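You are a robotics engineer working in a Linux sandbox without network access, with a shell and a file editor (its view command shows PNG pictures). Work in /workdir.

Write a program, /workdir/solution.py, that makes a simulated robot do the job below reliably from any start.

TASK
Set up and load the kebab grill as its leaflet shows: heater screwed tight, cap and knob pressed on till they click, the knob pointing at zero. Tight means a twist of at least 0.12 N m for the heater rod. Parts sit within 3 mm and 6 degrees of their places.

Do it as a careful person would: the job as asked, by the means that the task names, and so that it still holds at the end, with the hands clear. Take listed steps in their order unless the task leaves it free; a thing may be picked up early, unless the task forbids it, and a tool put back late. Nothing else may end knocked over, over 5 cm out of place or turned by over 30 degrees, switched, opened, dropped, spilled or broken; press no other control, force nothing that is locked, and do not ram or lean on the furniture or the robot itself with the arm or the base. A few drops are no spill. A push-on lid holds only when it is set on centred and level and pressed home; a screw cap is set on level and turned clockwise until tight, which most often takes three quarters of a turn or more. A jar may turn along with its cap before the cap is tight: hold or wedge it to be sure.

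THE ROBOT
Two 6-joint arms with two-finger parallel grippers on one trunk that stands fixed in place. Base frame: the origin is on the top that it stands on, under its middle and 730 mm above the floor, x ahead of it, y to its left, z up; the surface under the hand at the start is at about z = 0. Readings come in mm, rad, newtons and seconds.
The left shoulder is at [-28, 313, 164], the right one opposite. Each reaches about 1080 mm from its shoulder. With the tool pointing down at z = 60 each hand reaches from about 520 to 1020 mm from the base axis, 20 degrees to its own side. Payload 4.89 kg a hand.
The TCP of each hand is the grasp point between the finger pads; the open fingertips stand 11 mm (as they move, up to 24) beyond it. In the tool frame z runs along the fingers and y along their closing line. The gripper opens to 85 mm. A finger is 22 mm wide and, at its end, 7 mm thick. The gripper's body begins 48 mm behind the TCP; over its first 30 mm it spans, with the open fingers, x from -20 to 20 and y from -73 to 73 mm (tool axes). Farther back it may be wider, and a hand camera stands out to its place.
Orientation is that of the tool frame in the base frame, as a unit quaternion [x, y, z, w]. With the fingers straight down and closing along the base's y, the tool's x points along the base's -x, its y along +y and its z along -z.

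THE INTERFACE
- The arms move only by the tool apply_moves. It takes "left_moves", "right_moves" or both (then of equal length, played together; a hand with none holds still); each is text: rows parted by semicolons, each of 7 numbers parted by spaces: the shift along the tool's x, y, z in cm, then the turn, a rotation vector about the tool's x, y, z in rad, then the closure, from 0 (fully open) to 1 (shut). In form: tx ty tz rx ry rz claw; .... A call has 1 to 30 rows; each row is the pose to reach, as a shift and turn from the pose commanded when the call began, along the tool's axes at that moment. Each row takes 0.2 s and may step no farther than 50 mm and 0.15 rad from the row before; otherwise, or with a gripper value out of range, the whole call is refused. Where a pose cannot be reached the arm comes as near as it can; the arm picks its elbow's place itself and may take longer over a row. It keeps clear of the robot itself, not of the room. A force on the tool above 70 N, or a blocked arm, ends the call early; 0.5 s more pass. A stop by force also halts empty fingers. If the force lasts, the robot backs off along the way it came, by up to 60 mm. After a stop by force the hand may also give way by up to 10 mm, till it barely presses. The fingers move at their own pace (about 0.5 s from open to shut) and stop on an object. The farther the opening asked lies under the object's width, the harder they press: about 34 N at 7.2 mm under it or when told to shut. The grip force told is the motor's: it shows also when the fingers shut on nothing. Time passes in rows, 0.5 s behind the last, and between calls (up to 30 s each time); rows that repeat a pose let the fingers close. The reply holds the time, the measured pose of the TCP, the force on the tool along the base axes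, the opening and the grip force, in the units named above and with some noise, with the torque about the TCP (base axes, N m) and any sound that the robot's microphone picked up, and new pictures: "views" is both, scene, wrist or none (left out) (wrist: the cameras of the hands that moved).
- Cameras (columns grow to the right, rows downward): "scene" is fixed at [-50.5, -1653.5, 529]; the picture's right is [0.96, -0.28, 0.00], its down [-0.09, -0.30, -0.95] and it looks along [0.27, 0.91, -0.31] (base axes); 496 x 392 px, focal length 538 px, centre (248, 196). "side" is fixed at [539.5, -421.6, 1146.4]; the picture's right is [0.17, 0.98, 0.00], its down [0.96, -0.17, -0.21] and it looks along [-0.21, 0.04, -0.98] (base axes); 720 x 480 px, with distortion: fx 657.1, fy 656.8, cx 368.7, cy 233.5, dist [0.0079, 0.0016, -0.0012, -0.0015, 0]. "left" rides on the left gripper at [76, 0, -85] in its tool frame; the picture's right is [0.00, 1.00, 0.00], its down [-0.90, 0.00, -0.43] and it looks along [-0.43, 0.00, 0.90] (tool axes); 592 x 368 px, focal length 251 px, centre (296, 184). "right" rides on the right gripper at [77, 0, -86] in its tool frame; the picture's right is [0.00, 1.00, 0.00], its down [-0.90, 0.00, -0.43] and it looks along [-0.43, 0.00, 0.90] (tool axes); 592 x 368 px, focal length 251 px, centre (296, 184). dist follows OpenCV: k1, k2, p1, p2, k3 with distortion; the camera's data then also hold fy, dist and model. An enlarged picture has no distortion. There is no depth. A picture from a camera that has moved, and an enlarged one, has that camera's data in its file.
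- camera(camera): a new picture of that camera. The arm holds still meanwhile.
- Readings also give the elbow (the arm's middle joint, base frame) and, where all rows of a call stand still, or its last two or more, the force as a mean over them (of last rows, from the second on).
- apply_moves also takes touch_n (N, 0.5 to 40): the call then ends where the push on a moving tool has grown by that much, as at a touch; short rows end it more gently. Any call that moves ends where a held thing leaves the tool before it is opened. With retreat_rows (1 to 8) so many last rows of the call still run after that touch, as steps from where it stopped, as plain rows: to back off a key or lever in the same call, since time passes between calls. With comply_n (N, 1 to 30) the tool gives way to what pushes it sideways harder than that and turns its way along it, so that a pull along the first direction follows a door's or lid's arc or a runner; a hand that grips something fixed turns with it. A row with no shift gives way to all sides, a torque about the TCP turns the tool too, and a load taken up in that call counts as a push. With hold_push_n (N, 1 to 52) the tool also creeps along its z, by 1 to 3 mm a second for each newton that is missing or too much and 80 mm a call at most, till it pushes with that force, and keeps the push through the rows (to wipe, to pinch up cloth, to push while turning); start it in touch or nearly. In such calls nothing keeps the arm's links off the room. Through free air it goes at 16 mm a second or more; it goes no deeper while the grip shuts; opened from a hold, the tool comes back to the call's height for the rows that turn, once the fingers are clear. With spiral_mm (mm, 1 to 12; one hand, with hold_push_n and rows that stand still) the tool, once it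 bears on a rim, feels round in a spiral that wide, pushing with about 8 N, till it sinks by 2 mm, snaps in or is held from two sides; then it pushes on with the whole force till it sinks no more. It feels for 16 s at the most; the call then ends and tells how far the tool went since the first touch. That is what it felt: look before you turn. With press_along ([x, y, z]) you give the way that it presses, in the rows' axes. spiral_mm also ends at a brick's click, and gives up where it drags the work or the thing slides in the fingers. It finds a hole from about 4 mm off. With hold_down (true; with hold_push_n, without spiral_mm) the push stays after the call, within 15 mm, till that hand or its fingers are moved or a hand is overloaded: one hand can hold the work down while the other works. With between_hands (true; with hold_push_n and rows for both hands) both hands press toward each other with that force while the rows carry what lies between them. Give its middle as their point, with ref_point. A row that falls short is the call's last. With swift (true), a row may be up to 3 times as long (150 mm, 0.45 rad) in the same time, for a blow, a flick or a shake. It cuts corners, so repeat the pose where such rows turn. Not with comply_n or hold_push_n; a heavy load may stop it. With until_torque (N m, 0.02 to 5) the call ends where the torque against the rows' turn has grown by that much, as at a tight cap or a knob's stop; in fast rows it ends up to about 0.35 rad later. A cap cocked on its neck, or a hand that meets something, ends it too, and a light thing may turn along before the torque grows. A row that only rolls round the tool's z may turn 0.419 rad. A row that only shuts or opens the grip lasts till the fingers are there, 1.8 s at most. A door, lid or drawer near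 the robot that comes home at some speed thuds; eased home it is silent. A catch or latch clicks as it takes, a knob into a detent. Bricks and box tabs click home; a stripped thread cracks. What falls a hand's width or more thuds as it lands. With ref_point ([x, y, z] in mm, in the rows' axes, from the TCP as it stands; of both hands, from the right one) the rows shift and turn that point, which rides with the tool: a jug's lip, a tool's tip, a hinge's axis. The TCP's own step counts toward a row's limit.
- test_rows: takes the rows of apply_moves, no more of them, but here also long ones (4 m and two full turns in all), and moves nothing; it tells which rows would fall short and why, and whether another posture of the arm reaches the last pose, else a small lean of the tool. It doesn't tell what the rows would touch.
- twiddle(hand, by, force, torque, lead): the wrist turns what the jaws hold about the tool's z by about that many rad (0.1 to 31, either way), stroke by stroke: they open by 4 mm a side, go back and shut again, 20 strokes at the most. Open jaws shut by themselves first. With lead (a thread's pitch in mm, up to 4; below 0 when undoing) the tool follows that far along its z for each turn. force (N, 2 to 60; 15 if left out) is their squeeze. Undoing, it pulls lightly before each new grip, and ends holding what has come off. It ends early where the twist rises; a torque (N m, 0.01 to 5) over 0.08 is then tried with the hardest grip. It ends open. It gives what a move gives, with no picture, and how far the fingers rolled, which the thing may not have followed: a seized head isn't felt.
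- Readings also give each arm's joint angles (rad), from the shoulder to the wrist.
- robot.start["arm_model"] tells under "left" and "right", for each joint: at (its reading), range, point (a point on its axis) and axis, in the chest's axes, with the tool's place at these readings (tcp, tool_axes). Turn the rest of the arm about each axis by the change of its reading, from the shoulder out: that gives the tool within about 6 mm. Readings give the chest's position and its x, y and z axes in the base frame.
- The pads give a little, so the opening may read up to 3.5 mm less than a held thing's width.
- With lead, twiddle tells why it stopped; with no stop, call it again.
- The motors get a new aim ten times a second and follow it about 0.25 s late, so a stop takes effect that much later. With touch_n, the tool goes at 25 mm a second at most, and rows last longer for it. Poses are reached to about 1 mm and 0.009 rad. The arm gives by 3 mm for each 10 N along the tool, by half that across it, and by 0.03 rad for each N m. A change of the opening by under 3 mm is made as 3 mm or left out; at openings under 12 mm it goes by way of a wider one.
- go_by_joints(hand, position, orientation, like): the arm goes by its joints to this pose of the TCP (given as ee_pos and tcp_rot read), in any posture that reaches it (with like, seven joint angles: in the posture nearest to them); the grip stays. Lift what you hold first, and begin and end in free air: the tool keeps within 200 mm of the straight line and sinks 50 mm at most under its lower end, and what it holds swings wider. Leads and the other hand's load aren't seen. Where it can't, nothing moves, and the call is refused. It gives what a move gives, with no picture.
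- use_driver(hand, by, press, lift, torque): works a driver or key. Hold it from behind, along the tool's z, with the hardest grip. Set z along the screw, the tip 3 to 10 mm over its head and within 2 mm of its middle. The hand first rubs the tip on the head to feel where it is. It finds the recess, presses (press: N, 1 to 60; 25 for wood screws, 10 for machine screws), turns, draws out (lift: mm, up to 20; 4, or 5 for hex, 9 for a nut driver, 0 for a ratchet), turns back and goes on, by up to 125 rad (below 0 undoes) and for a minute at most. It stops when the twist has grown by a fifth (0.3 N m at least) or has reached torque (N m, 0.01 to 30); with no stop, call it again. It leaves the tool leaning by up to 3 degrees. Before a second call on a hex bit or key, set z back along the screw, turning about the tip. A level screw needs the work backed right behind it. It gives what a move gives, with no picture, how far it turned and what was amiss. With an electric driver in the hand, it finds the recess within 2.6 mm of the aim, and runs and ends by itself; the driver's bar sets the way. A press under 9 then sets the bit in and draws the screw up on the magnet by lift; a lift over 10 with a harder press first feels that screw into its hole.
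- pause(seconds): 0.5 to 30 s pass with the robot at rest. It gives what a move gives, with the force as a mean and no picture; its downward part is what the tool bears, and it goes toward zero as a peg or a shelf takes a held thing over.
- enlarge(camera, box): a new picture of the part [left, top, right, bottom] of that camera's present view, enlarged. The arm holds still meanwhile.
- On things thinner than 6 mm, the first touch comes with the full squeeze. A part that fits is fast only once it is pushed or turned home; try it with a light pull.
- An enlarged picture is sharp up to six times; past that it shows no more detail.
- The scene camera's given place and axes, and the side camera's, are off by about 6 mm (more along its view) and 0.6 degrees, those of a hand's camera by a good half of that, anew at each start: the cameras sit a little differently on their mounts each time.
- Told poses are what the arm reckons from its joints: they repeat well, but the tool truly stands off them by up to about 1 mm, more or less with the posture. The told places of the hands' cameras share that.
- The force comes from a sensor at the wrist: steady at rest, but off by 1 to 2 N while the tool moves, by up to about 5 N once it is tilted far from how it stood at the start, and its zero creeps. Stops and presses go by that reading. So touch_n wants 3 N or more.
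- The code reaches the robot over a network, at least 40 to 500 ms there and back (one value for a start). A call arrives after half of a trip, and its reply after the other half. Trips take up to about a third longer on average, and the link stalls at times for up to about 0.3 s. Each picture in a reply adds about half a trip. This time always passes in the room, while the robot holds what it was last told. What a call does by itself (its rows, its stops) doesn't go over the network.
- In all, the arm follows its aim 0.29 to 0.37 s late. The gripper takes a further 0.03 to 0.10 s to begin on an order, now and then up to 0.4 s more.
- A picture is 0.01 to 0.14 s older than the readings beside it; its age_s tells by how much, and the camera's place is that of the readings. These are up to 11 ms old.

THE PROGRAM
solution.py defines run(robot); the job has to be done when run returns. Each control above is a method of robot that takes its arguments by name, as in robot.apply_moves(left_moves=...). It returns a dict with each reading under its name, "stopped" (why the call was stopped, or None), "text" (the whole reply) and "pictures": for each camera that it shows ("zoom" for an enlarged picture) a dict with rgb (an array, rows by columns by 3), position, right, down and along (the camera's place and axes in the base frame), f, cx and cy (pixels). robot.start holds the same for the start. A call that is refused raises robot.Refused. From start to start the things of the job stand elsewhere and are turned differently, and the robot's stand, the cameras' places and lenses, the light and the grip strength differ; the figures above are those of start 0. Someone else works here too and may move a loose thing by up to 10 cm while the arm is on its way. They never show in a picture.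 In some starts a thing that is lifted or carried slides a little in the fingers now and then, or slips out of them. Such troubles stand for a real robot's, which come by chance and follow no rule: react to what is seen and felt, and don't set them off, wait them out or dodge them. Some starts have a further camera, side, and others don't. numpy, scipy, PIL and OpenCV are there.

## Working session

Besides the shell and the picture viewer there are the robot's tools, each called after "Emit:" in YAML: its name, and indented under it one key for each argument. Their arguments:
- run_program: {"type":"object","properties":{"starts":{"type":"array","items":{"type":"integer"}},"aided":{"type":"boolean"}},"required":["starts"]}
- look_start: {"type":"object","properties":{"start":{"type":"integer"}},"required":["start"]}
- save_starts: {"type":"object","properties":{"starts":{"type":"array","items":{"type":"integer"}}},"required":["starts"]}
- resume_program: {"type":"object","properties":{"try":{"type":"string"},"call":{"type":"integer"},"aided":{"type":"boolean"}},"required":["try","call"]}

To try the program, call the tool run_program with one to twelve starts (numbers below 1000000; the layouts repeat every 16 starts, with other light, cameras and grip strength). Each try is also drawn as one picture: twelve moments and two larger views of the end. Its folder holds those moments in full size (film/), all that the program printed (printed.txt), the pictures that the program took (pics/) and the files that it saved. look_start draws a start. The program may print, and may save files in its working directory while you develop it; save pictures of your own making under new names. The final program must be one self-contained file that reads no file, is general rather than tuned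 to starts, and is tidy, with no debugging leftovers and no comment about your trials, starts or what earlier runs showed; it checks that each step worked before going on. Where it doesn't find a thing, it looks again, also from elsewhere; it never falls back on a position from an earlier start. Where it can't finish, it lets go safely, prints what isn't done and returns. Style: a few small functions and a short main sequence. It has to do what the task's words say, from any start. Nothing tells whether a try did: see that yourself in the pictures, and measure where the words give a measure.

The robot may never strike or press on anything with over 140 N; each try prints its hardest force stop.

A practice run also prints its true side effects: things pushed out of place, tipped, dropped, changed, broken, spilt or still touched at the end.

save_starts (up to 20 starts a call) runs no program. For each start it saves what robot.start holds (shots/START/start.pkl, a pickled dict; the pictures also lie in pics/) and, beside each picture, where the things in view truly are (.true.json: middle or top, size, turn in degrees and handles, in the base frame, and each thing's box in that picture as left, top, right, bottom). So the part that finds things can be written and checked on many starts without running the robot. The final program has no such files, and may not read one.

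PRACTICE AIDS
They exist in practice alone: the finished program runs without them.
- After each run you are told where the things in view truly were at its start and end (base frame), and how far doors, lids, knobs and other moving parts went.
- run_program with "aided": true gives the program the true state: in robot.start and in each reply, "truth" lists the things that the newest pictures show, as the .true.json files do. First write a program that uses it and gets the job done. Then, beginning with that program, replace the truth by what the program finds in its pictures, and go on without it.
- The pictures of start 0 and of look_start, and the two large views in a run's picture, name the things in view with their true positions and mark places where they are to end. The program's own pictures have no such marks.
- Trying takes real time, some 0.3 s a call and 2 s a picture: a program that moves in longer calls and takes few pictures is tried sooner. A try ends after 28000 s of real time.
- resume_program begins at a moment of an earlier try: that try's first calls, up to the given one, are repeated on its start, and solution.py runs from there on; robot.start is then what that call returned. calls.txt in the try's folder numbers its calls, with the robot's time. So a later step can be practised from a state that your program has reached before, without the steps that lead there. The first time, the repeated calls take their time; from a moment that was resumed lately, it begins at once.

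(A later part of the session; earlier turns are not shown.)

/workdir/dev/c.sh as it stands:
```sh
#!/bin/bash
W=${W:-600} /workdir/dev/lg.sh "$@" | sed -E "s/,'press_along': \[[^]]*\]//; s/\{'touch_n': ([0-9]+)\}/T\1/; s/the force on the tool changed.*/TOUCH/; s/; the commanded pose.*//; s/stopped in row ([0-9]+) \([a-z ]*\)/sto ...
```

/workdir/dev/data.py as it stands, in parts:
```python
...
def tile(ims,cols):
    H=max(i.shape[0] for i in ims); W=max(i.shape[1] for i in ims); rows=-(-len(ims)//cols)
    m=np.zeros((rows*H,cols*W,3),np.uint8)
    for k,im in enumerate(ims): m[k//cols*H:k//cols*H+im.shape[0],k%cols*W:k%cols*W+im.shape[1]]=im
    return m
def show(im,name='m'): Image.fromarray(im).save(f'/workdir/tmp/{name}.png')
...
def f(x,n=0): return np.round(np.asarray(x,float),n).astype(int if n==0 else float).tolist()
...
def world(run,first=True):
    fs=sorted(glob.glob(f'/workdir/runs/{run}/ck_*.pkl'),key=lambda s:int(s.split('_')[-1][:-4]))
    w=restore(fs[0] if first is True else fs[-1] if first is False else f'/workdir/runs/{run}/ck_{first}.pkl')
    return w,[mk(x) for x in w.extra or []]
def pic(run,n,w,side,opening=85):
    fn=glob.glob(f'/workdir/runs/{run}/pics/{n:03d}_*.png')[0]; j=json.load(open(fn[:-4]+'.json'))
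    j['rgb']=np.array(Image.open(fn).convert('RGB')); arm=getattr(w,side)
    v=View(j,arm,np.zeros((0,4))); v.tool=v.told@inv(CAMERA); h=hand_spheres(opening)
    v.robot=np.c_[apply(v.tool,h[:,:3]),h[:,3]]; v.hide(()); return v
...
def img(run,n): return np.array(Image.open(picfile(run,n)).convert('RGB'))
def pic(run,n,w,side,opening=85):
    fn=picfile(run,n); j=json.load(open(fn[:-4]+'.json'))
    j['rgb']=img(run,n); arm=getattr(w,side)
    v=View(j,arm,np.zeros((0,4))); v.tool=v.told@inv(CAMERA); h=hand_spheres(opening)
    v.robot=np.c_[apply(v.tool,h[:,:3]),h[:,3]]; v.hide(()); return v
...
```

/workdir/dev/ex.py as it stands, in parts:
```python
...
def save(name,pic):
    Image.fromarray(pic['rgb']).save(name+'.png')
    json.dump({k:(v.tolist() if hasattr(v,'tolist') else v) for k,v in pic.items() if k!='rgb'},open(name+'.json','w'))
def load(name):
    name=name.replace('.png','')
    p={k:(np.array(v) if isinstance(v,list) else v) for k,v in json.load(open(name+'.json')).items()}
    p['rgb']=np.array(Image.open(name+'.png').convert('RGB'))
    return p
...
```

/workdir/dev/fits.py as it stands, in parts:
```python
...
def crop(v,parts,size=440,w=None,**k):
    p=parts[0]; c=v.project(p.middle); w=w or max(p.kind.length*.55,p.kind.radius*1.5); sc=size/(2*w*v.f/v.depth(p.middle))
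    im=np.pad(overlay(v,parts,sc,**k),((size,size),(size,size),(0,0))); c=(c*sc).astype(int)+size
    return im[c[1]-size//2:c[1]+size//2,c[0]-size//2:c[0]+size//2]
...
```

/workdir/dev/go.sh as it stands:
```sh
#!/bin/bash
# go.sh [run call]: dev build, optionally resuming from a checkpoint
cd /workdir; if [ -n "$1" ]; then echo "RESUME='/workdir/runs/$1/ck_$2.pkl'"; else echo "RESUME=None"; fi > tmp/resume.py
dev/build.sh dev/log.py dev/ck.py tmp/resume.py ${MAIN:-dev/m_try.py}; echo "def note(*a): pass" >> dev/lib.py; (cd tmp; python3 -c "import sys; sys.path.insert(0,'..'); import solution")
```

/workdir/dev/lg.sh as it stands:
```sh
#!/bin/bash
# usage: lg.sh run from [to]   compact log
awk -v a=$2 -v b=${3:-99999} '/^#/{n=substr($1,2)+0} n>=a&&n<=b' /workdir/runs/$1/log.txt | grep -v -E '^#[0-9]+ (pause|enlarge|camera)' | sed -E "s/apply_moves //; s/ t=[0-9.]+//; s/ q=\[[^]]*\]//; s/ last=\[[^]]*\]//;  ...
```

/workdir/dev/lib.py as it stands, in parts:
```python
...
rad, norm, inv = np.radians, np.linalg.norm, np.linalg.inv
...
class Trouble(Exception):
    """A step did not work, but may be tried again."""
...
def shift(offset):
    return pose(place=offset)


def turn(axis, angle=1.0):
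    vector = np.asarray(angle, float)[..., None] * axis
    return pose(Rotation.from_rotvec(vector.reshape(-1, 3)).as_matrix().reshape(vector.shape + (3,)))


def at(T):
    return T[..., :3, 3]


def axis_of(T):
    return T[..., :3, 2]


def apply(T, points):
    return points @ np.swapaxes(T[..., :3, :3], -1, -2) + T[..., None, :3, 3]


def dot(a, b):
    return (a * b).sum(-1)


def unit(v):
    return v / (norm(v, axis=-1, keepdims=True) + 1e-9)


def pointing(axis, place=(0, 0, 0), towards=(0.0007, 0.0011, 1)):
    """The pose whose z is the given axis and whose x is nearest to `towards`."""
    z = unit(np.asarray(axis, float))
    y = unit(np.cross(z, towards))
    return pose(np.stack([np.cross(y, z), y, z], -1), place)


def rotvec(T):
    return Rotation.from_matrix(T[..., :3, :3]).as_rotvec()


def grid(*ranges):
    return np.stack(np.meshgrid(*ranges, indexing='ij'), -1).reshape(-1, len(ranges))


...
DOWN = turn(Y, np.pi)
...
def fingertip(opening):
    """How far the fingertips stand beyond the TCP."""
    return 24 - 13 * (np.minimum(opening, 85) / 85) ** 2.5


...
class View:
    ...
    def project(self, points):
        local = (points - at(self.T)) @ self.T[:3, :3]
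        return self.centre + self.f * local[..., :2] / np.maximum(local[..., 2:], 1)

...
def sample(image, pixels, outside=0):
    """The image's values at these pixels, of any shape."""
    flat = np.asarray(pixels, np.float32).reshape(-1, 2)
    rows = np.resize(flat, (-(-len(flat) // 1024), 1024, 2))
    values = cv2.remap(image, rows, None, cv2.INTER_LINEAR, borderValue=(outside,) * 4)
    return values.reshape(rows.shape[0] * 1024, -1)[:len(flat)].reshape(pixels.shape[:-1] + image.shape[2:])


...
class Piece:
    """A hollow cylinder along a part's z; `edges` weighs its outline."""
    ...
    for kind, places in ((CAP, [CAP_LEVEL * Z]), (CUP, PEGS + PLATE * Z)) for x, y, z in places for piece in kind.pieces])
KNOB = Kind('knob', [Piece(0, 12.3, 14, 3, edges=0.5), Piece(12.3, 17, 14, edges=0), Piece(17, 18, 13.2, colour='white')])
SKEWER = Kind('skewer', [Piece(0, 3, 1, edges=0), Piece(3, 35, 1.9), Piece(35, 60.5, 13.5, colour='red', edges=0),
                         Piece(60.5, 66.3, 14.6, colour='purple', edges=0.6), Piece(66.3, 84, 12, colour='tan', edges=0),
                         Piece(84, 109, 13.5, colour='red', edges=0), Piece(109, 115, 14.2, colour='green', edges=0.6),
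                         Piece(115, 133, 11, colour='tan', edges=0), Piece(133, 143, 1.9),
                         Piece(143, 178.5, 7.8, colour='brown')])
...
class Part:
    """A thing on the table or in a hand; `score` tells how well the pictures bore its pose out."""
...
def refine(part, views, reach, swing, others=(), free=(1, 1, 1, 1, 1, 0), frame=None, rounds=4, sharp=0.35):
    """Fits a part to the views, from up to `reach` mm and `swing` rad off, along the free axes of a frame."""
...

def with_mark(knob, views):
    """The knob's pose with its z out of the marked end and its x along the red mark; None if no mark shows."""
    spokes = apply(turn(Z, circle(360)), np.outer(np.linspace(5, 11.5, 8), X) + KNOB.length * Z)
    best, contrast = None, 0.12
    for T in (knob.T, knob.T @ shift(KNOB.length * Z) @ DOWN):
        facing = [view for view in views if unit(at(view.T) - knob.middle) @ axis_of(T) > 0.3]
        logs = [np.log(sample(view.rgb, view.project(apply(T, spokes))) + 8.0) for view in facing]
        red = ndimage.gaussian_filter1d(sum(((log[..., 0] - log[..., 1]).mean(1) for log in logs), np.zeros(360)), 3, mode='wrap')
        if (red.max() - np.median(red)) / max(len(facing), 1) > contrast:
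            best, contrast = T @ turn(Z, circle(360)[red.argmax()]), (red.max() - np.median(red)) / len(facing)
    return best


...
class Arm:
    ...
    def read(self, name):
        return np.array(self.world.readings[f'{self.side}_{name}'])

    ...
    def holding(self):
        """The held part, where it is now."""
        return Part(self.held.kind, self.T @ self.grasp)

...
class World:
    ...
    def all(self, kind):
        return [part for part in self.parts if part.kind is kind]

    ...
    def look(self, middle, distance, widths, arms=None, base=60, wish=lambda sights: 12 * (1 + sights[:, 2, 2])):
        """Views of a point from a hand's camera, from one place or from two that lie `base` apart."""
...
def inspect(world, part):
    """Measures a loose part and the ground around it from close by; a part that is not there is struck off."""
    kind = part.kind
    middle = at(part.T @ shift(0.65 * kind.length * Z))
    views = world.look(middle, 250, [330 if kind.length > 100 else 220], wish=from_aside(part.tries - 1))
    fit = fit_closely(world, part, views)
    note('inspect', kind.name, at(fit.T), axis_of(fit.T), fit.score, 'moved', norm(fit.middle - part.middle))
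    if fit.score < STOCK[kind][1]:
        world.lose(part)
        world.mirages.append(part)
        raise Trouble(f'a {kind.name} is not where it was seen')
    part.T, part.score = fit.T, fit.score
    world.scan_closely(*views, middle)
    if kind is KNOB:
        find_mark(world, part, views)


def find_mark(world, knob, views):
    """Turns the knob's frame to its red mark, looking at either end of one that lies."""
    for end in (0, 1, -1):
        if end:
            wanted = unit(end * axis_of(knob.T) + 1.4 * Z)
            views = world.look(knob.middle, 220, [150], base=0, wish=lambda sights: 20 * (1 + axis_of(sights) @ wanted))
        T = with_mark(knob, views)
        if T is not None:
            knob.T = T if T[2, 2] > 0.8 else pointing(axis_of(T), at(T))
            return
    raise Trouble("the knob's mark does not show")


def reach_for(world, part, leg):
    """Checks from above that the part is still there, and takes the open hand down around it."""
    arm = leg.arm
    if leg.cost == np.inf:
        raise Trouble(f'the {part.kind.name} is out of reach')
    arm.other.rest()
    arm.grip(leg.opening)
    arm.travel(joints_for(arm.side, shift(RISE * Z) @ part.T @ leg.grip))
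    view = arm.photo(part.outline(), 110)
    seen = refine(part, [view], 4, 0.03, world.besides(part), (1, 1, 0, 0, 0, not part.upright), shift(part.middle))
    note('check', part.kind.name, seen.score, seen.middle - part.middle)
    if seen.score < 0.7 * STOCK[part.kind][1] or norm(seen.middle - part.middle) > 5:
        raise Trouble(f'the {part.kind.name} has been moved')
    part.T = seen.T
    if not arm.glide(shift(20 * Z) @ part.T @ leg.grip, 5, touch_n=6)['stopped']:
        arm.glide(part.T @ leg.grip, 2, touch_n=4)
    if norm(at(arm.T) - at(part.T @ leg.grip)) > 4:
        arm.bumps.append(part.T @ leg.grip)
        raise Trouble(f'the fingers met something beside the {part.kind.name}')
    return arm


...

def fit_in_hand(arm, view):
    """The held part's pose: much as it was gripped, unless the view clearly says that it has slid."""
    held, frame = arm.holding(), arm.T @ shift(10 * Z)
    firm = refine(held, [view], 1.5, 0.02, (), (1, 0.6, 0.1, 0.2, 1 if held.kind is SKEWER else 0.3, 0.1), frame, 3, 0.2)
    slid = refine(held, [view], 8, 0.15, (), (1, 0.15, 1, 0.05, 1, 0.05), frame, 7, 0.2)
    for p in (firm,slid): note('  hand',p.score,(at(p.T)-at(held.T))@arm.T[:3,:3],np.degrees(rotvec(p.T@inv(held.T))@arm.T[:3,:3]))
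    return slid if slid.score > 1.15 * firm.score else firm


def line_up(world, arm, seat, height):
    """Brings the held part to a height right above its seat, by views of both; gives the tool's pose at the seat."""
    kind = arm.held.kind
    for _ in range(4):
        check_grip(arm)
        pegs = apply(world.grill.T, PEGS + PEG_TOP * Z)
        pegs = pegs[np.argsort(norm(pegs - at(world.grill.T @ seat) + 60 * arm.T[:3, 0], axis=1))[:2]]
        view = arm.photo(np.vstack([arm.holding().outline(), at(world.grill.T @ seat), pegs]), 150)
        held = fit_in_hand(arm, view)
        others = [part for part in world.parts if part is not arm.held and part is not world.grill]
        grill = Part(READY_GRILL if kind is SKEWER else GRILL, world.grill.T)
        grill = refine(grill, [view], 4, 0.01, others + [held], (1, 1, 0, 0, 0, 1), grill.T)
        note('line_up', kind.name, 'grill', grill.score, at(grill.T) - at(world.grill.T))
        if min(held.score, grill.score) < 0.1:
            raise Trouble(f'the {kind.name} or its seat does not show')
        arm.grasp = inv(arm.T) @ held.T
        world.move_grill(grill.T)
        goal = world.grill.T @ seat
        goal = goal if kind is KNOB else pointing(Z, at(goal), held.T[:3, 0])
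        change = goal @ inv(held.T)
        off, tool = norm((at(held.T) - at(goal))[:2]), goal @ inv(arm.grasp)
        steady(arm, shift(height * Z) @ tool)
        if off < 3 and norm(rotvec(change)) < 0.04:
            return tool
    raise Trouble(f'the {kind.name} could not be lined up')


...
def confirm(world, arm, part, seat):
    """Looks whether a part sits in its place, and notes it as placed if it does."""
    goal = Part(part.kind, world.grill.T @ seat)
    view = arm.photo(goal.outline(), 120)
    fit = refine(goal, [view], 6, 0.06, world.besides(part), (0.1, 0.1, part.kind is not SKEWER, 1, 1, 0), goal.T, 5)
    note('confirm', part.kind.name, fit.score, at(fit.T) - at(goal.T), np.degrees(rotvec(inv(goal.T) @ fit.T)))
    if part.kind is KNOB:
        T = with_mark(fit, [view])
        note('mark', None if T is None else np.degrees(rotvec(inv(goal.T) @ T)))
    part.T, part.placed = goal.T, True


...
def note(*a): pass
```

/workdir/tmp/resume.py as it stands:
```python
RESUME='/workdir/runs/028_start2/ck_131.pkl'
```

View /workdir/tmp/m.png

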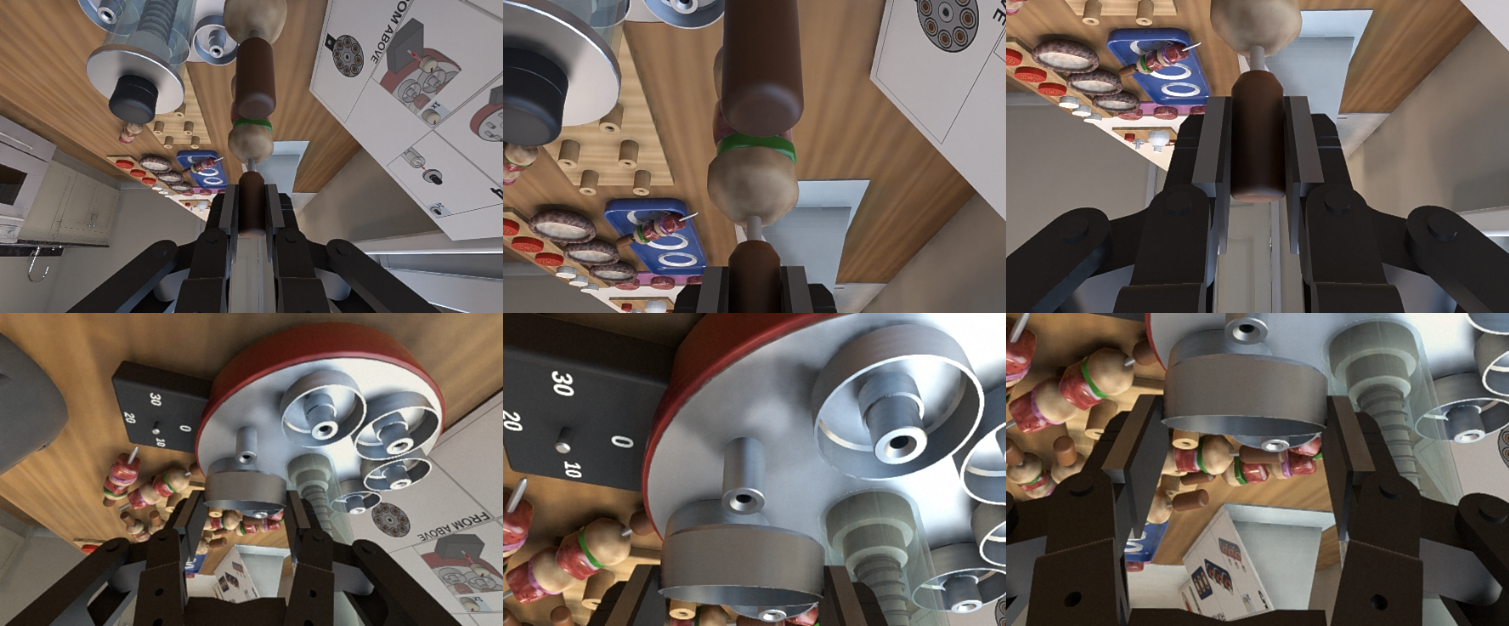

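```bash
cd /workdir/dev; cat > hands.py <<'E'
import sys,re,numpy as np
for run in sys.argv[1:]:
    L=open(f'/workdir/runs/{run}/log.txt').read().split('\n'); out=[]; first=True; n=0
    for i,l in enumerate(L):
        if l.startswith('#'): n=int(l.split()[0][1:])
        if l.startswith('check'): first=True
        if l.startswith('line_up') and first:
            first=False
            h=[(float(x.split()[1]),*[np.array(eval(y)) for y in re.findall(r'\[[^]]*\]',x)]) for x in L[i-2:i]]
            out.append(f"{l.split()[1][:3]}#{n} {h[0][0]:.2f}({h[0][1][0]:.1f},{h[0][2][1]:.0f}d) {h[1][0]:.2f}({h[1][1][0]:.0f},{h[1][1][2]:.0f},{h[1][2][1]:.0f}d)"+('*' if h[1][0]>1.15*h[0][0] else ''))
    print(run,' | '.join(out))
E
python3 hands.py 027_start0 027_start2 027_start5 027_start9
```

```text
027_start0 hea#165 0.37(1.4,0d) 0.37(1,0,0d) | tub#210 0.36(-0.3,-0d) 0.37(-0,-0,-1d) | cap#246 0.39(0.2,-0d) 0.40(0,-1,-2d) | cup#278 0.28(-1.0,-0d) 0.29(-3,2,-0d) | cup#311 0.36(-0.4,-0d) 0.38(2,-2,0d) | cup#345 0.43(3.3,0d) 0.47(2,0,-4d) | cup#382 0.30(-0.3,-0d) 0.30(-0,0,-0d) | cup#416 0.41(-0.8,-1d) 0.41(-1,-0,-1d) | cup#448 0.24(0.3,-0d) 0.27(-2,2,0d) | cup#478 0.49(-1.3,-0d) 0.49(-1,0,-0d) | cup#510 0.42(-0.7,-0d) 0.43(-0,-1,-1d) | ske#691 0.25(-7.4,-4d) 0.26(-8,8,-4d) | ske#728 0.08(3.4,1d) 0.12(16,-5,10d)*
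027_start2 hea#109 0.33(-0.3,0d) 0.33(-0,-0,0d) | tub#146 0.41(-0.8,-0d) 0.40(-2,-0,-1d) | cap#184 0.39(0.3,0d) 0.41(1,-1,0d) | cup#215 0.45(1.3,-0d) 0.45(1,-0,-1d) | cup#247 0.45(-0.9,0d) 0.44(-1,0,-0d) | cup#280 0.41(1.2,-0d) 0.42(1,0,-1d) | cup#312 0.36(-1.2,0d) 0.37(-3,2,-1d) | cup#342 0.35(0.4,-0d) 0.35(0,0,-0d) | cup#375 0.36(-0.1,-0d) 0.37(-1,1,-1d) | cup#406 0.41(-0.8,-1d) 0.44(-1,0,-3d) | cup#440 0.43(-1.9,-0d) 0.43(-3,1,-0d) | ske#512 0.24(-3.6,-2d) 0.28(-3,4,-0d)* | ske#630 0.21(-0.9,1d) 0.22(3,-2,4d) | ske#663 0.22(0.8,0d) 0.22(-1,5,-1d) | ske#732 0.25(-0.9,-0d) 0.25(-3,3,-2d) | ske#790 0.18(-0.5,-1d) 0.20(0,3,0d) | ske#851 0.25(-0.0,-0d) 0.25(0,1,0d) | ske#906 0.23(-0.8,-0d) 0.24(-1,1,0d) | ske#993 0.12(-2.3,-1d) 0.12(-2,4,-0d) | kno#1027 0.22(1.3,0d) 0.20(-9,8,-12d)
027_start5 hea#109 0.29(1.4,1d) 0.29(2,0,1d) | tub#170 0.34(-0.7,-0d) 0.34(-1,0,-1d) | cap#216 0.35(-0.5,-0d) 0.35(-0,-0,-0d) | cup#248 0.28(-1.0,-0d) 0.29(-1,-0,-0d) | cup#321 0.42(-0.2,-0d) 0.43(0,-1,0d) | cup#363 0.33(-2.2,-0d) 0.34(-4,2,-1d) | cup#396 0.37(0.6,-0d) 0.38(0,0,-1d) | cup#428 0.47(-1.9,0d) 0.47(-2,0,-0d) | cup#468 0.39(0.9,0d) 0.39(1,0,-0d) | cup#517 0.44(-1.5,-0d) 0.46(-1,-1,-4d) | cup#553 0.10(3.5,-0d) 0.13(3,3,-10d)* | cup#619 0.05(2.1,0d) 0.15(-16,-8,-8d)* | cup#656 0.37(-0.4,-0d) 0.39(1,-2,0d) | ske#765 0.12(-6.3,-2d) 0.22(-27,16,-12d)* | ske#908 0.14(1.6,0d) 0.15(1,-1,-0d) | ske#957 0.25(1.6,0d) 0.25(5,-1,3d) | ske#1017 0.16(0.6,0d) 0.17(5,-3,3d) | ske#1072 0.25(0.3,0d) 0.27(1,1,1d) | ske#1132 0.21(-0.1,0d) 0.22(-0,-3,-0d) | ske#1168 0.18(1.1,1d) 0.18(2,-2,1d)
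027_start9 hea#111 0.34(0.8,0d) 0.34(1,-1,0d) | tub#148 0.39(0.4,-0d) 0.40(1,-0,-0d) | cap#210 0.35(0.1,-0d) 0.37(1,-1,-1d) | cup#242 0.31(-0.1,-0d) 0.31(-1,1,0d) | cup#274 0.31(-0.6,-0d) 0.33(-4,3,-1d) | cup#306 0.35(-0.3,-0d) 0.41(-3,2,2d)* | cup#340 0.49(-0.2,-0d) 0.49(-1,0,-0d) | cup#375 0.24(-0.8,-0d) 0.27(-3,2,-0d) | cup#408 0.45(-0.3,-0d) 0.45(-1,0,-0d) | cup#440 0.33(-0.9,-0d) 0.33(-3,2,-0d) | cup#474 0.33(0.1,-0d) 0.34(0,-1,-0d) | ske#608 0.27(0.1,0d) 0.28(0,-1,-0d) | ske#663 0.21(-2.7,-1d) 0.23(-1,0,0d) | ske#709 0.22(-1.6,-1d) 0.24(1,1,2d) | ske#765 0.25(-0.5,-1d) 0.29(-0,2,-0d)* | ske#805 0.25(0.8,0d) 0.26(1,-0,0d) | ske#863 0.29(-0.0,-0d) 0.30(-0,0,-0d) | ske#932 0.11(-1.6,0d) 0.13(12,-11,9d)* | ske#993 0.17(1.5,1d) 0.18(5,-5,2d) | ske#1108 0.13(-0.4,0d) 0.14(-10,10,-2d)
```

```bash
cd /workdir/dev; grep -E '^#(5[0-4][0-9]|4[5-9][0-9]) apply_moves right' ../runs/027_start5/log.txt | tail -1 | cut -c1-200; grep -E '^#(54[89]|550|57[01]|61[3-7]) ' ../runs/027_start5/log.txt | sed -E 's/ last=\[[^]]*\]//; s/, /,/g' | cut -c1-200; python3 - <<'E'
from PIL import Image
im=Image.open('/workdir/runs/031_start5/film.png'); im.crop((0,600,1280,1000)).save('/workdir/tmp/m.png')
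E
```

```text
#500 apply_moves right  rows=7 last=[3.28 3.10 -5.84 -0.02 0.17 0.50 0.00] t=1174.2 p=[-65.4, -288.4, 657.5] q=[1.51, -0.4, 0.9, 0.5, 1.57, 1.51] F=[0.8, -0.3, -0.6] M=[0.06, 0.11, -0.01] o=85.1 g=0.0
#548 apply_moves left  rows=4 t=1269.1 p=[113.8,-298.1,46.1] q=[1.17,0.62,1.77,2.72,1.16,-0.85] F=[-1.0,-1.1,0.6] M=[0.19,-0.11,-0.03] o=50.8 g=30.3 | 
#549 apply_moves left  rows=4 t=1270.7 p=[113.3,-298.3,105.9] q=[1.17,0.52,1.74,2.59,1.16,-0.85] F=[-1.1,-0.9,0.8] M=[0.21,-0.15,-0.01] o=50.4 g=29.3 | 
#550 apply_moves left  rows=9 t=1273.4 p=[300.6,-360.9,179.9] q=[1.07,0.61,1.41,2.54,1.46,-0.19] F=[-1.2,-0.5,0.0] M=[0.1,-0.14,0.06] o=50.4 g=29.4 | 
#570 apply_moves left  rows=4 t=1296.3 p=[110.2,-304.9,111.4] q=[1.24,0.55,1.56,2.31,1.36,-0.83] F=[-0.8,-0.8,0.8] M=[0.14,-0.12,0.02] o=50.4 g=28.5 | 
#571 apply_moves left {'touch_n': 5} rows=12 t=1297.7 p=[110.6,-304.0,102.4] q=[1.24,0.56,1.57,2.32,1.36,-0.83] F=[0.2,0.8,0.4] M=[0.14,-0.06,0.0] o=50.4 g=29.1 | stopped in row 4 (left hand): the for
#613 apply_moves left  rows=1 t=1371.6 p=[105.0,-301.4,31.2] q=[1.26,0.64,1.7,2.65,1.39,-0.55] F=[-0.4,-1.0,3.3] M=[0.12,-0.08,0.04] o=51.1 g=30.2 | 
#614 apply_moves left  rows=4 t=1373.2 p=[105.8,-301.3,45.1] q=[1.26,0.62,1.7,2.62,1.39,-0.55] F=[-0.8,-0.5,0.5] M=[0.13,-0.11,0.0] o=51.1 g=30.8 | 
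#615 apply_moves left  rows=5 t=1375.1 p=[105.0,-301.4,106.4] q=[1.26,0.53,1.66,2.48,1.38,-0.55] F=[-0.6,-0.2,0.4] M=[0.09,-0.08,0.0] o=50.4 g=28.5 | 
#616 apply_moves left  rows=4 t=1376.8 p=[105.0,-301.5,156.6] q=[1.26,0.47,1.61,2.37,1.38,-0.55] F=[-0.8,-0.4,0.4] M=[0.11,-0.11,0.0] o=50.4 g=27.9 | 
#617 apply_moves left  rows=9 t=1379.4 p=[299.8,-363.7,128.5] q=[1.12,0.71,1.29,2.35,1.6,0.07] F=[-0.7,0.0,-0.3] M=[0.01,-0.11,0.04] o=50.4 g=28.6 | 
```

View /workdir/tmp/m.png

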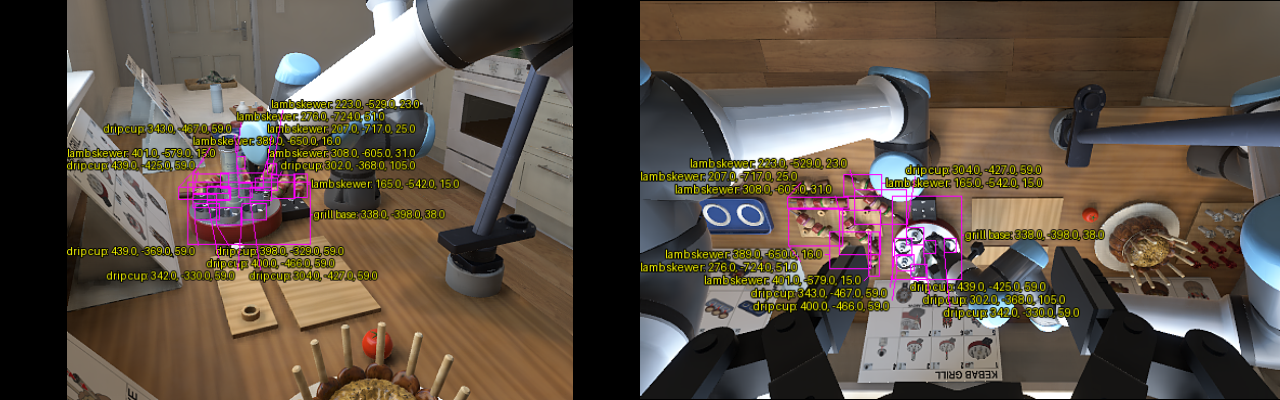

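```bash
cd /workdir; python3 - <<'E'
p='src/70_hand.py'; s=open(p).read()
a=s.index('def fit_in_hand'); b=s.index('def line_up')
s=s[:a]+'''def fit_in_hand(arm, view, others):
    """The held part's pose: much as it was gripped, unless the view clearly says that it has slid between the pads."""
    held, pads = arm.holding(), arm.T @ shift((fingertip(arm.width) - 11) * Z)
    fits = [refine(held, [view], 1.5, 0.02, others, (1, 0.6, 0.1, 0.2, 1 if held.kind is SKEWER else 0.3, 0.1), pads, 3, 0.2)]
    for pivot in (0, -0.17, 0.17, -0.35, 0.35):
        slid = Part(held.kind, pads @ turn(Y, pivot) @ inv(pads) @ held.T)
        fits.append(refine(slid, [view], 4, 0.08, others, (1, 0.3, 1, 0.1, 1, 0.1), pads, 5, 0.2))
    slides = inv(pads) @ np.array([fit.T for fit in fits]) @ inv(held.T) @ pads
    likely = np.exp(-(norm(at(slides), axis=1) / 16) ** 2 - dot(rotvec(slides), rotvec(slides))) * ([1.15] + [1] * 5)
    k = np.argmax(likely * [fit.score for fit in fits])
    for j in (0,1+np.argmax((likely*[fit.score for fit in fits])[1:])): note('  hand',fits[j].score,at(slides[j]),np.degrees(rotvec(slides[j])),'*'*int(j==k))
    return fits[k]


'''+s[b:]
s=s.replace("""        held = fit_in_hand(arm, view)
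        others = [part for part in world.parts if part is not arm.held and part is not world.grill]
""","""        others = [part for part in world.parts if part is not arm.held and part is not world.grill]
        held = fit_in_hand(arm, view, others)
""")
s=s.replace("""        arm.grasp = inv(arm.T) @ held.T
""","""        if kind is KNOB:
            held.T = held.T @ turn(Z, mark_angle(held.T, [view]) or 0)
        arm.grasp = inv(arm.T) @ held.T
""")
a=s.index('def find_mark'); b=s.index('def reach_for')
s=s[:a]+'''def find_mark(world, knob, views):
    """Turns the knob's frame so that its z comes out of the marked end and its x runs along the mark."""
    ends = [knob.T] if knob.upright else [knob.T, knob.T @ shift(KNOB.length * Z) @ DOWN]
    for T in ends:
        if not knob.upright:
            wanted = unit(axis_of(T) + Z)
            views = world.look(knob.middle, 220, [150], base=0, wish=lambda sights: 30 * (1 + axis_of(sights) @ wanted))
        angle = mark_angle(T, views)
        if angle is not None:
            knob.T = T @ turn(Z, angle)
            return
    raise Trouble("the knob's mark does not show")


'''+s[b:]
open(p,'w').write(s)

p='src/35_detect.py'; s=open(p).read()
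a=s.index('def with_mark')
s=s[:a]+'''def mark_angle(T, views):
    """The direction of the red mark on a knob at T, about its z; None if no mark shows."""
    plan = grid(*[np.arange(-13, 13.1, 0.2)] * 2)
    plan = plan[norm(plan, axis=1) < 13]
    face = apply(T, np.c_[plan, np.full(len(plan), KNOB.length + 1)])
    ways = []
    for view in (view for view in views if unit(at(view.T) - face[0]) @ axis_of(T) > 0.3):
        logs = np.log(sample(view.rgb, view.project(face)) + 8.0)
        red = logs[:, 0] - logs[:, 1] - np.median(logs[:, 0] - logs[:, 1])
        mark = plan[red > max(0.3, np.percentile(red, 98) / 2)]
        if 300 < len(mark) < 1800:
            way = np.linalg.eigh(np.cov(mark.T))[1][:, 1]
            ways.append(way * np.sign(way @ mark.mean(0)))
    return np.arctan2(*np.sum(ways, 0)[::-1]) if ways else None
'''
open(p,'w').write(s)
p='src/80_steps.py'; s=open(p).read()
s=s.replace("""        T = with_mark(fit, [view])
        note('mark', None if T is None else np.degrees(rotvec(inv(goal.T) @ T)))
""","""        note('mark', np.degrees(mark_angle(goal.T, [view]) or 9))
""")
open(p,'w').write(s)
p='src/30_see.py'; s=open(p).read()
s=s.replace("Piece(0, 12.3, 14, 3, edges=0.5), Piece(12.3, 17, 14, edges=0), Piece(17, 18, 13.2, colour='white')","Piece(0, 12.3, 13.9, 3), Piece(12.3, 17, 13.9, edges=0), Piece(17, 17.7, 13.2, colour='grey')")
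open(p,'w').write(s)
E
MAIN=dev/m_x.py dev/go.sh 028_start2 131; cd dev; cat > _a.py <<'E'
from why import *
import lib
d=load('028_start2'); w,_=world('028_start2',False); k=w.all(KNOB)[0]; V=d['knob']
k.T=shift(at(k.T)); fit=refine(k,V,3,0.05); print(fit.score,f(at(fit.T),1),f(axis_of(fit.T),2))
print([round(np.degrees(mark_angle(shift(at(fit.T)),[v])),1) for v in V],[round(refine(k,[v],2,0.01).score,2) for v in V])
run='029_start2'; w,_=world(run,False); 
k=Part(KNOB,shift([490.55,-242.6,0])); v0=pic(run,13,w,'left',43.5); print(np.degrees(mark_angle(k.T,[v0])))
tool0=v0.tool.copy(); tool0[:3,3]=[486.3,-247.6,29.2]
grasp=inv(tool0)@k.T; grasp=pointing(axis_of(grasp)*(1,0,1),at(grasp)*(1,0,1),grasp[:3,0])
lib.note=lambda *a:print(*[np.round(x,2) if not isinstance(x,str) else x for x in a])
class A: pass
for n in (26,30):
    v=pic(run,n,w,'left',27.6); a=A(); a.T=v.tool; a.width=28; a.holding=lambda:Part(KNOB,v.tool@grasp)
    t=time.time(); h=fit_in_hand(a,v,[]); print(time.time()-t,np.degrees(mark_angle(h.T,[v])))
E
python3 _a.py
```

```text
0.723772765748676 [490.4, -242.8, 0.5] [0.02, -0.02, 1.0]
[np.float64(-138.2), np.float64(-138.0), np.float64(-138.5), np.float64(-138.2), np.float64(-138.4)] [np.float64(0.73), np.float64(0.46), np.float64(0.55), np.float64(0.57), np.float64(0.57)]
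-138.33145475458358
  hand 0.27 [ 0.17 -0.29  0.04] [-0.   -0.03 -0.01] *
  hand 0.3 [-0.84 -0.13  2.02] [-0.22 -1.74 -0.03] 
0.1598372459411621 -138.36170463059327
  hand 0.24 [ 0.03 -0.1   0.04] [-0.02 -0.13  0.01] *
  hand 0.26 [0.25 0.42 5.46] [  0.12 -18.02  -0.08] 
0.15879416465759277 -138.15907887580926
```

```bash
cd /workdir; sed -i 's/(\[1.15\] + \[1\] \* 5)/([1.3] + [1] * 5)/' src/70_hand.py; MAIN=dev/m_x.py dev/go.sh 028_start2 131
```

```text
(no output)
```

Emit:
resume_program:
  try: "028_start2"
  call: 131

```text
start 2: the program ran to its end; ended at 410 s after 42 calls; force stops 0; side effects: grill knob is still touched; picture: runs/032_start2/film.png
truly, at the start (base frame, mm): grill base middle [343.0, -395.0, 38.0], turned -90.0 degrees; drip cup middle [527.0, -42.0, 9.0], turned -68.0 degrees; lamb skewer middle [403.0, -654.0, 15.0], turned -58.0 degrees; drip cup middle [318.0, -211.0, 19.0], turned 171.0 degrees; lamb skewer middle [352.0, -853.0, 15.0], turned 175.0 degrees; drip cup middle [163.0, -201.0, 9.0], turned -67.0 degrees; lamb skewer middle [227.0, -607.0, 29.0], turned 75.0 degrees; drip cup middle [73.0, -84.0, 9.0], turned 143.0 degrees; lamb skewer middle [148.0, -593.0, 15.0], turned -30.0 degrees; drip cup middle [237.0, -82.0, 19.0], turned 90.0 degrees; lamb skewer middle [401.0, -609.0, 15.0], turned -71.0 degrees; drip cup middle [444.0, 95.0, 9.0], turned 4.0 degrees; lamb skewer middle [153.0, -752.0, 15.0], turned -143.0 degrees; drip cup middle [181.0, 15.0, 14.0], turned 4.0 degrees; lamb skewer middle [163.0, -819.0, 15.0], turned 59.0 degrees; drip cup middle [313.0, -11.0, 19.0], turned 90.0 degrees
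truly, at the end (base frame, mm): grill base middle [343.0, -395.0, 38.0], turned -90.0 degrees; drip cup middle [527.0, -42.0, 9.0], turned -68.0 degrees; lamb skewer middle [403.0, -654.0, 15.0], turned -58.0 degrees; drip cup middle [318.0, -211.0, 19.0], turned 171.0 degrees; lamb skewer middle [352.0, -853.0, 15.0], turned 175.0 degrees; drip cup middle [163.0, -201.0, 9.0], turned -67.0 degrees; lamb skewer middle [227.0, -607.0, 29.0], turned 75.0 degrees; drip cup middle [73.0, -84.0, 9.0], turned 143.0 degrees; lamb skewer middle [148.0, -593.0, 15.0], turned -30.0 degrees; drip cup middle [237.0, -82.0, 19.0], turned 90.0 degrees; lamb skewer middle [401.0, -609.0, 15.0], turned -71.0 degrees; drip cup middle [444.0, 95.0, 9.0], turned 4.0 degrees; lamb skewer middle [153.0, -752.0, 15.0], turned -143.0 degrees; drip cup middle [181.0, 15.0, 14.0], turned 4.0 degrees; lamb skewer middle [163.0, -819.0, 15.0], turned 59.0 degrees; drip cup middle [313.0, -11.0, 19.0], turned 90.0 degrees
Traceback (most recent call last):
  File "solution.py", line 1686, in run
    tool=line_up(w,arm,seat,17); note('tool',at(tool))
  File "solution.py", line 1402, in line_up
    raise Trouble(f'the {kind.name} could not be lined up')
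<run_path>.Trouble: the knob could not be lined up
```

```bash
cd /workdir; dev/c.sh 032_start2 24 | grep -v -E '^#[0-9]+ (left|right)  rows=([5-9]|[1-3][0-9]) '; grep -c heard runs/032_start2/log.txt
```

```text
  hand 0.3 [0.33,-0.15,0.06] [-0.05,-0.0,-0.0] *
  hand 0.31 [-1.23,-0.03,2.43] [-0.42,0.1,0.06] 
line_up knob grill 0.33 [0.93,0.79,0.0]
#26 left T8 rows=3 p=[234.1,-395.5,77.3] F=[-0.1,0.2,-0.5] M=[-0.02,-0.01,0.01] o=27.6 g=51.4
#27 left T8 rows=1 p=[233.4,-395.0,77.1] F=[-0.2,-0.1,-0.4] M=[0.03,-0.03,0.01] o=27.6 g=52.1
#28 left T8 rows=1 p=[234.7,-394.5,78.0] F=[-0.1,0.3,-0.9] M=[-0.04,-0.01,0.0] o=27.6 g=52.0
  hand 0.32 [-0.5,0.14,-0.01] [-0.07,0.09,0.0] *
  hand 0.32 [-8.51,0.02,7.68] [0.05,3.28,0.12] 
line_up knob grill 0.3 [0.56,0.12,0.0]
#31 left T8 rows=5 p=[233.6,-396.2,77.3] F=[0.1,-0.1,-0.7] M=[0.03,0.03,0.01] o=27.6 g=51.8
#32 left T8 rows=1 p=[234.4,-394.8,77.4] F=[0.1,0.1,-0.7] M=[-0.01,0.01,0.01] o=27.6 g=51.9
#33 left T8 rows=1 p=[234.0,-395.4,77.3] F=[-0.3,0.1,-0.8] M=[0.01,-0.02,0.01] o=27.6 g=52.3
  hand 0.36 [0.47,-0.13,0.01] [-0.06,0.07,-0.01] *
  hand 0.36 [-0.62,-0.13,0.58] [-0.14,4.84,-0.04] 
line_up knob grill 0.32 [-0.14,0.55,0.0]
#36 left T8 rows=18 p=[233.6,-394.6,77.2] F=[0.1,-0.1,-0.5] M=[0.06,0.0,0.01] o=27.6 g=52.1
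#37 left T8 rows=1 p=[235.1,-394.5,78.1] F=[0.2,0.1,-0.6] M=[0.0,0.02,0.0] o=27.6 g=51.8
#38 left T8 rows=1 p=[234.5,-395.5,76.9] F=[0.1,0.1,-0.7] M=[0.02,0.02,0.01] o=27.6 g=51.9
  hand 0.33 [-0.56,-0.72,0.03] [-0.05,0.21,0.02] *
  hand 0.34 [-1.29,-0.67,0.99] [-0.06,1.49,0.17] 
line_up knob grill 0.31 [-0.14,-1.19,0.0]
#41 left T8 rows=29 p=[233.5,-394.8,76.9] F=[0.2,0.0,-0.7] M=[0.02,0.03,0.0] o=27.6 g=51.6
#42 left T8 rows=1 p=[233.2,-395.0,77.9] F=[-0.1,0.2,-1.1] M=[-0.01,-0.01,-0.01] o=27.6 g=51.6
0
```

```bash
cd /workdir/dev; grep -E '^#(26|31|36|41) ' ../runs/032_start2/log.txt | cut -c1-190; cat > _a.py <<'E'
from why import *
run='032_start2'
show(tile([cv2.resize(img(run,n),None,fx=0.7,fy=0.7) for n in (25,30,35,40)],4))
E
python3 _a.py
```

```text
#26 apply_moves left {'touch_n': 8} rows=3 last=[-0.09 -0.08 1.42 -0.00 -0.01 0.19 0.78] t=382.9 p=[234.1, -395.5, 77.3] q=[1.2, 0.94, 0.87, 1.81, 1.58, 2.05] F=[-0.1, 0.2, -0.5] M=[-0.02, -
#31 apply_moves left {'touch_n': 8} rows=5 last=[0.10 -0.01 0.04 0.00 0.00 0.35 0.78] t=389.0 p=[233.6, -396.2, 77.3] q=[1.2, 0.94, 0.88, 1.82, 1.58, 1.71] F=[0.1, -0.1, -0.7] M=[0.03, 0.03,
#36 apply_moves left {'touch_n': 8} rows=18 last=[-0.07 0.03 0.01 0.02 0.01 1.38 0.78] t=397.8 p=[233.6, -394.6, 77.2] q=[1.2, 0.93, 0.9, 1.85, 1.57, 0.33] F=[0.1, -0.1, -0.5] M=[0.06, 0.0, 
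#41 apply_moves left {'touch_n': 8} rows=29 last=[0.12 -0.09 -0.03 -0.02 -0.01 -2.29 0.78] t=408.8 p=[233.5, -394.8, 76.9] q=[1.2, 0.94, 0.86, 1.8, 1.58, 2.62] F=[0.2, 0.0, -0.7] M=[0.02, 0.
```

View /workdir/tmp/m.png

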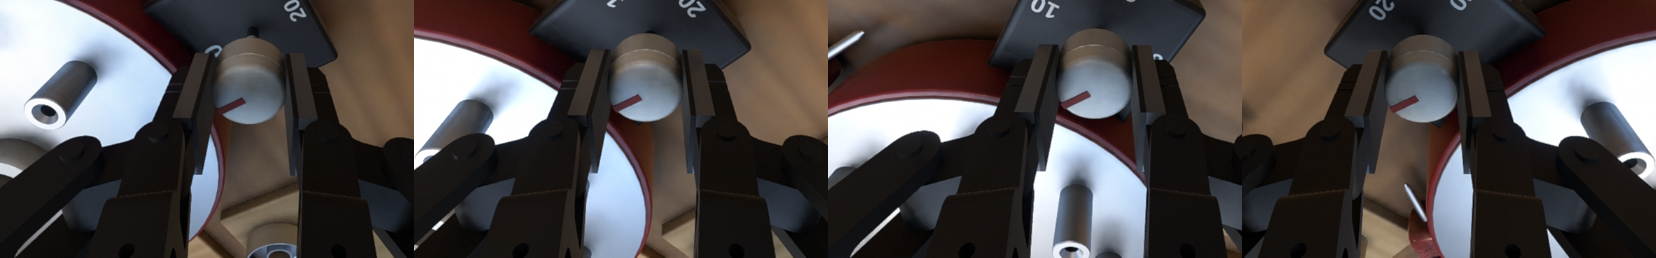

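```bash
cd /workdir; cat > dev/_a.py <<'E'
from why import *
import lib
run='032_start2'; w,_=world('028_start2',False); ims=[]
class A: pass
for n in (25,30,35,40):
    v=pic(run,n,w,'left',27.6); a=A(); a.T=v.tool; a.width=28; grasp=pointing(-Z,(0,0,27.2),X); a.holding=lambda:Part(KNOB,v.tool@grasp)
    h=fit_in_hand(a,v,[]); print(h.score,f(at(inv(v.tool)@h.T),1),np.degrees(mark_angle(h.T,[v])))
    plan=grid(*[np.arange(-13,13.1,0.2)]*2); face=apply(h.T,np.c_[plan,np.full(len(plan),KNOB.length+1)])
    rgb=sample(v.rgb,v.project(face)); logs=np.log(rgb+8.); red=logs[:,0]-logs[:,1]; red-=np.median(red)
    ims.append(cv2.resize(np.vstack([rgb.reshape(131,131,3),np.repeat(np.uint8(np.clip(red*300,0,255)).reshape(131,131,1),3,2)]),None,fx=2,fy=2))
show(tile(ims,4))
E
cd dev; python3 _a.py
```

```text
0.2698932842782579 [0.8, -0.0, 27.3] 133.82802020045983
0.3093618529026582 [0.6, -0.2, 27.3] -161.7776723967238
0.3141018764013622 [0.6, -0.2, 27.3] -127.10640163054683
0.2757524017834872 [0.6, 0.1, 27.3] 84.30654062802368
```

View /workdir/tmp/m.png

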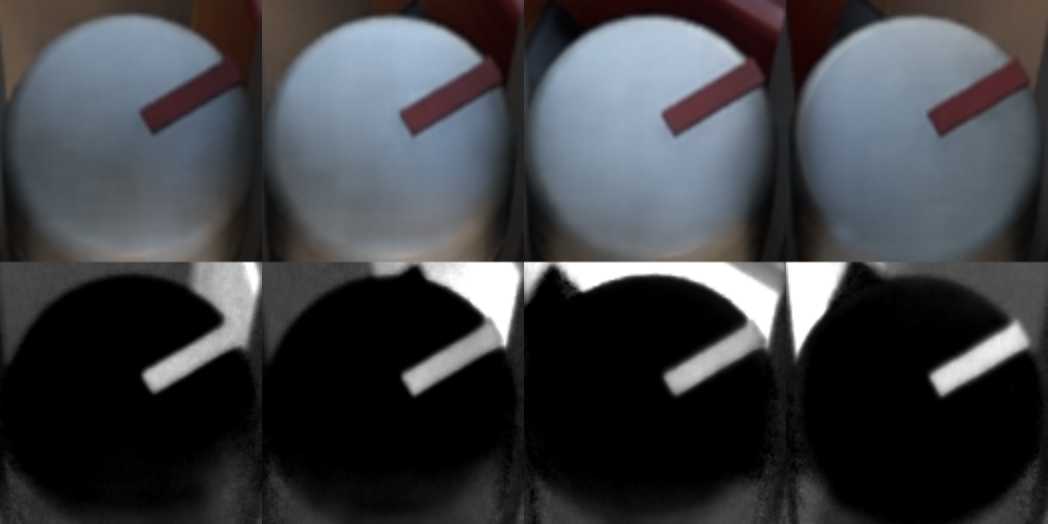

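```bash
cd /workdir; sed -i 's/np.arange(-13, 13.1, 0.2)/np.arange(-10.4, 10.5, 0.2)/; s/plan\[norm(plan, axis=1) < 13\]/plan[norm(plan, axis=1) < 10.5]/; s/300 < len(mark) < 1800/300 < len(mark) < 1300/' src/35_detect.py; MAIN=dev/m_x.py dev/go.sh 028_start2 131; cd dev; python3 _a.py
```

```text
0.2698932842782579 [0.8, -0.0, 27.3] 120.46488384414535
0.3093618529026582 [0.6, -0.2, 27.3] 120.51541791118653
0.3141018764013622 [0.6, -0.2, 27.3] 120.6810550203988
0.2757524017834872 [0.6, 0.1, 27.3] 121.03981409051322
```

Emit:
resume_program:
  try: "028_start2"
  call: 131

```text
start 2: the program ran to its end; ended at 448 s after 58 calls; force stops 0; side effects: none; picture: runs/033_start2/film.png
truly, at the start (base frame, mm): grill base middle [343.0, -395.0, 38.0], turned -90.0 degrees; drip cup middle [527.0, -42.0, 9.0], turned -68.0 degrees; lamb skewer middle [403.0, -654.0, 15.0], turned -58.0 degrees; drip cup middle [318.0, -211.0, 19.0], turned 171.0 degrees; lamb skewer middle [352.0, -853.0, 15.0], turned 175.0 degrees; drip cup middle [163.0, -201.0, 9.0], turned -67.0 degrees; lamb skewer middle [227.0, -607.0, 29.0], turned 75.0 degrees; drip cup middle [73.0, -84.0, 9.0], turned 143.0 degrees; lamb skewer middle [148.0, -593.0, 15.0], turned -30.0 degrees; drip cup middle [237.0, -82.0, 19.0], turned 90.0 degrees; lamb skewer middle [401.0, -609.0, 15.0], turned -71.0 degrees; drip cup middle [444.0, 95.0, 9.0], turned 4.0 degrees; lamb skewer middle [153.0, -752.0, 15.0], turned -143.0 degrees; drip cup middle [181.0, 15.0, 14.0], turned 4.0 degrees; lamb skewer middle [163.0, -819.0, 15.0], turned 59.0 degrees; drip cup middle [313.0, -11.0, 19.0], turned 90.0 degrees
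truly, at the end (base frame, mm): grill base middle [343.0, -395.0, 38.0], turned -90.0 degrees; drip cup middle [527.0, -42.0, 9.0], turned -68.0 degrees; lamb skewer middle [403.0, -654.0, 15.0], turned -58.0 degrees; drip cup middle [318.0, -211.0, 19.0], turned 171.0 degrees; lamb skewer middle [352.0, -853.0, 15.0], turned 175.0 degrees; drip cup middle [163.0, -201.0, 9.0], turned -67.0 degrees; lamb skewer middle [227.0, -607.0, 29.0], turned 75.0 degrees; drip cup middle [73.0, -84.0, 9.0], turned 143.0 degrees; lamb skewer middle [148.0, -593.0, 15.0], turned -30.0 degrees; drip cup middle [237.0, -82.0, 19.0], turned 90.0 degrees; lamb skewer middle [401.0, -609.0, 15.0], turned -71.0 degrees; drip cup middle [444.0, 95.0, 9.0], turned 4.0 degrees; lamb skewer middle [153.0, -752.0, 15.0], turned -143.0 degrees; drip cup middle [181.0, 15.0, 14.0], turned 4.0 degrees; lamb skewer middle [163.0, -819.0, 15.0], turned 59.0 degrees; drip cup middle [313.0, -11.0, 19.0], turned 90.0 degrees
28
58
```

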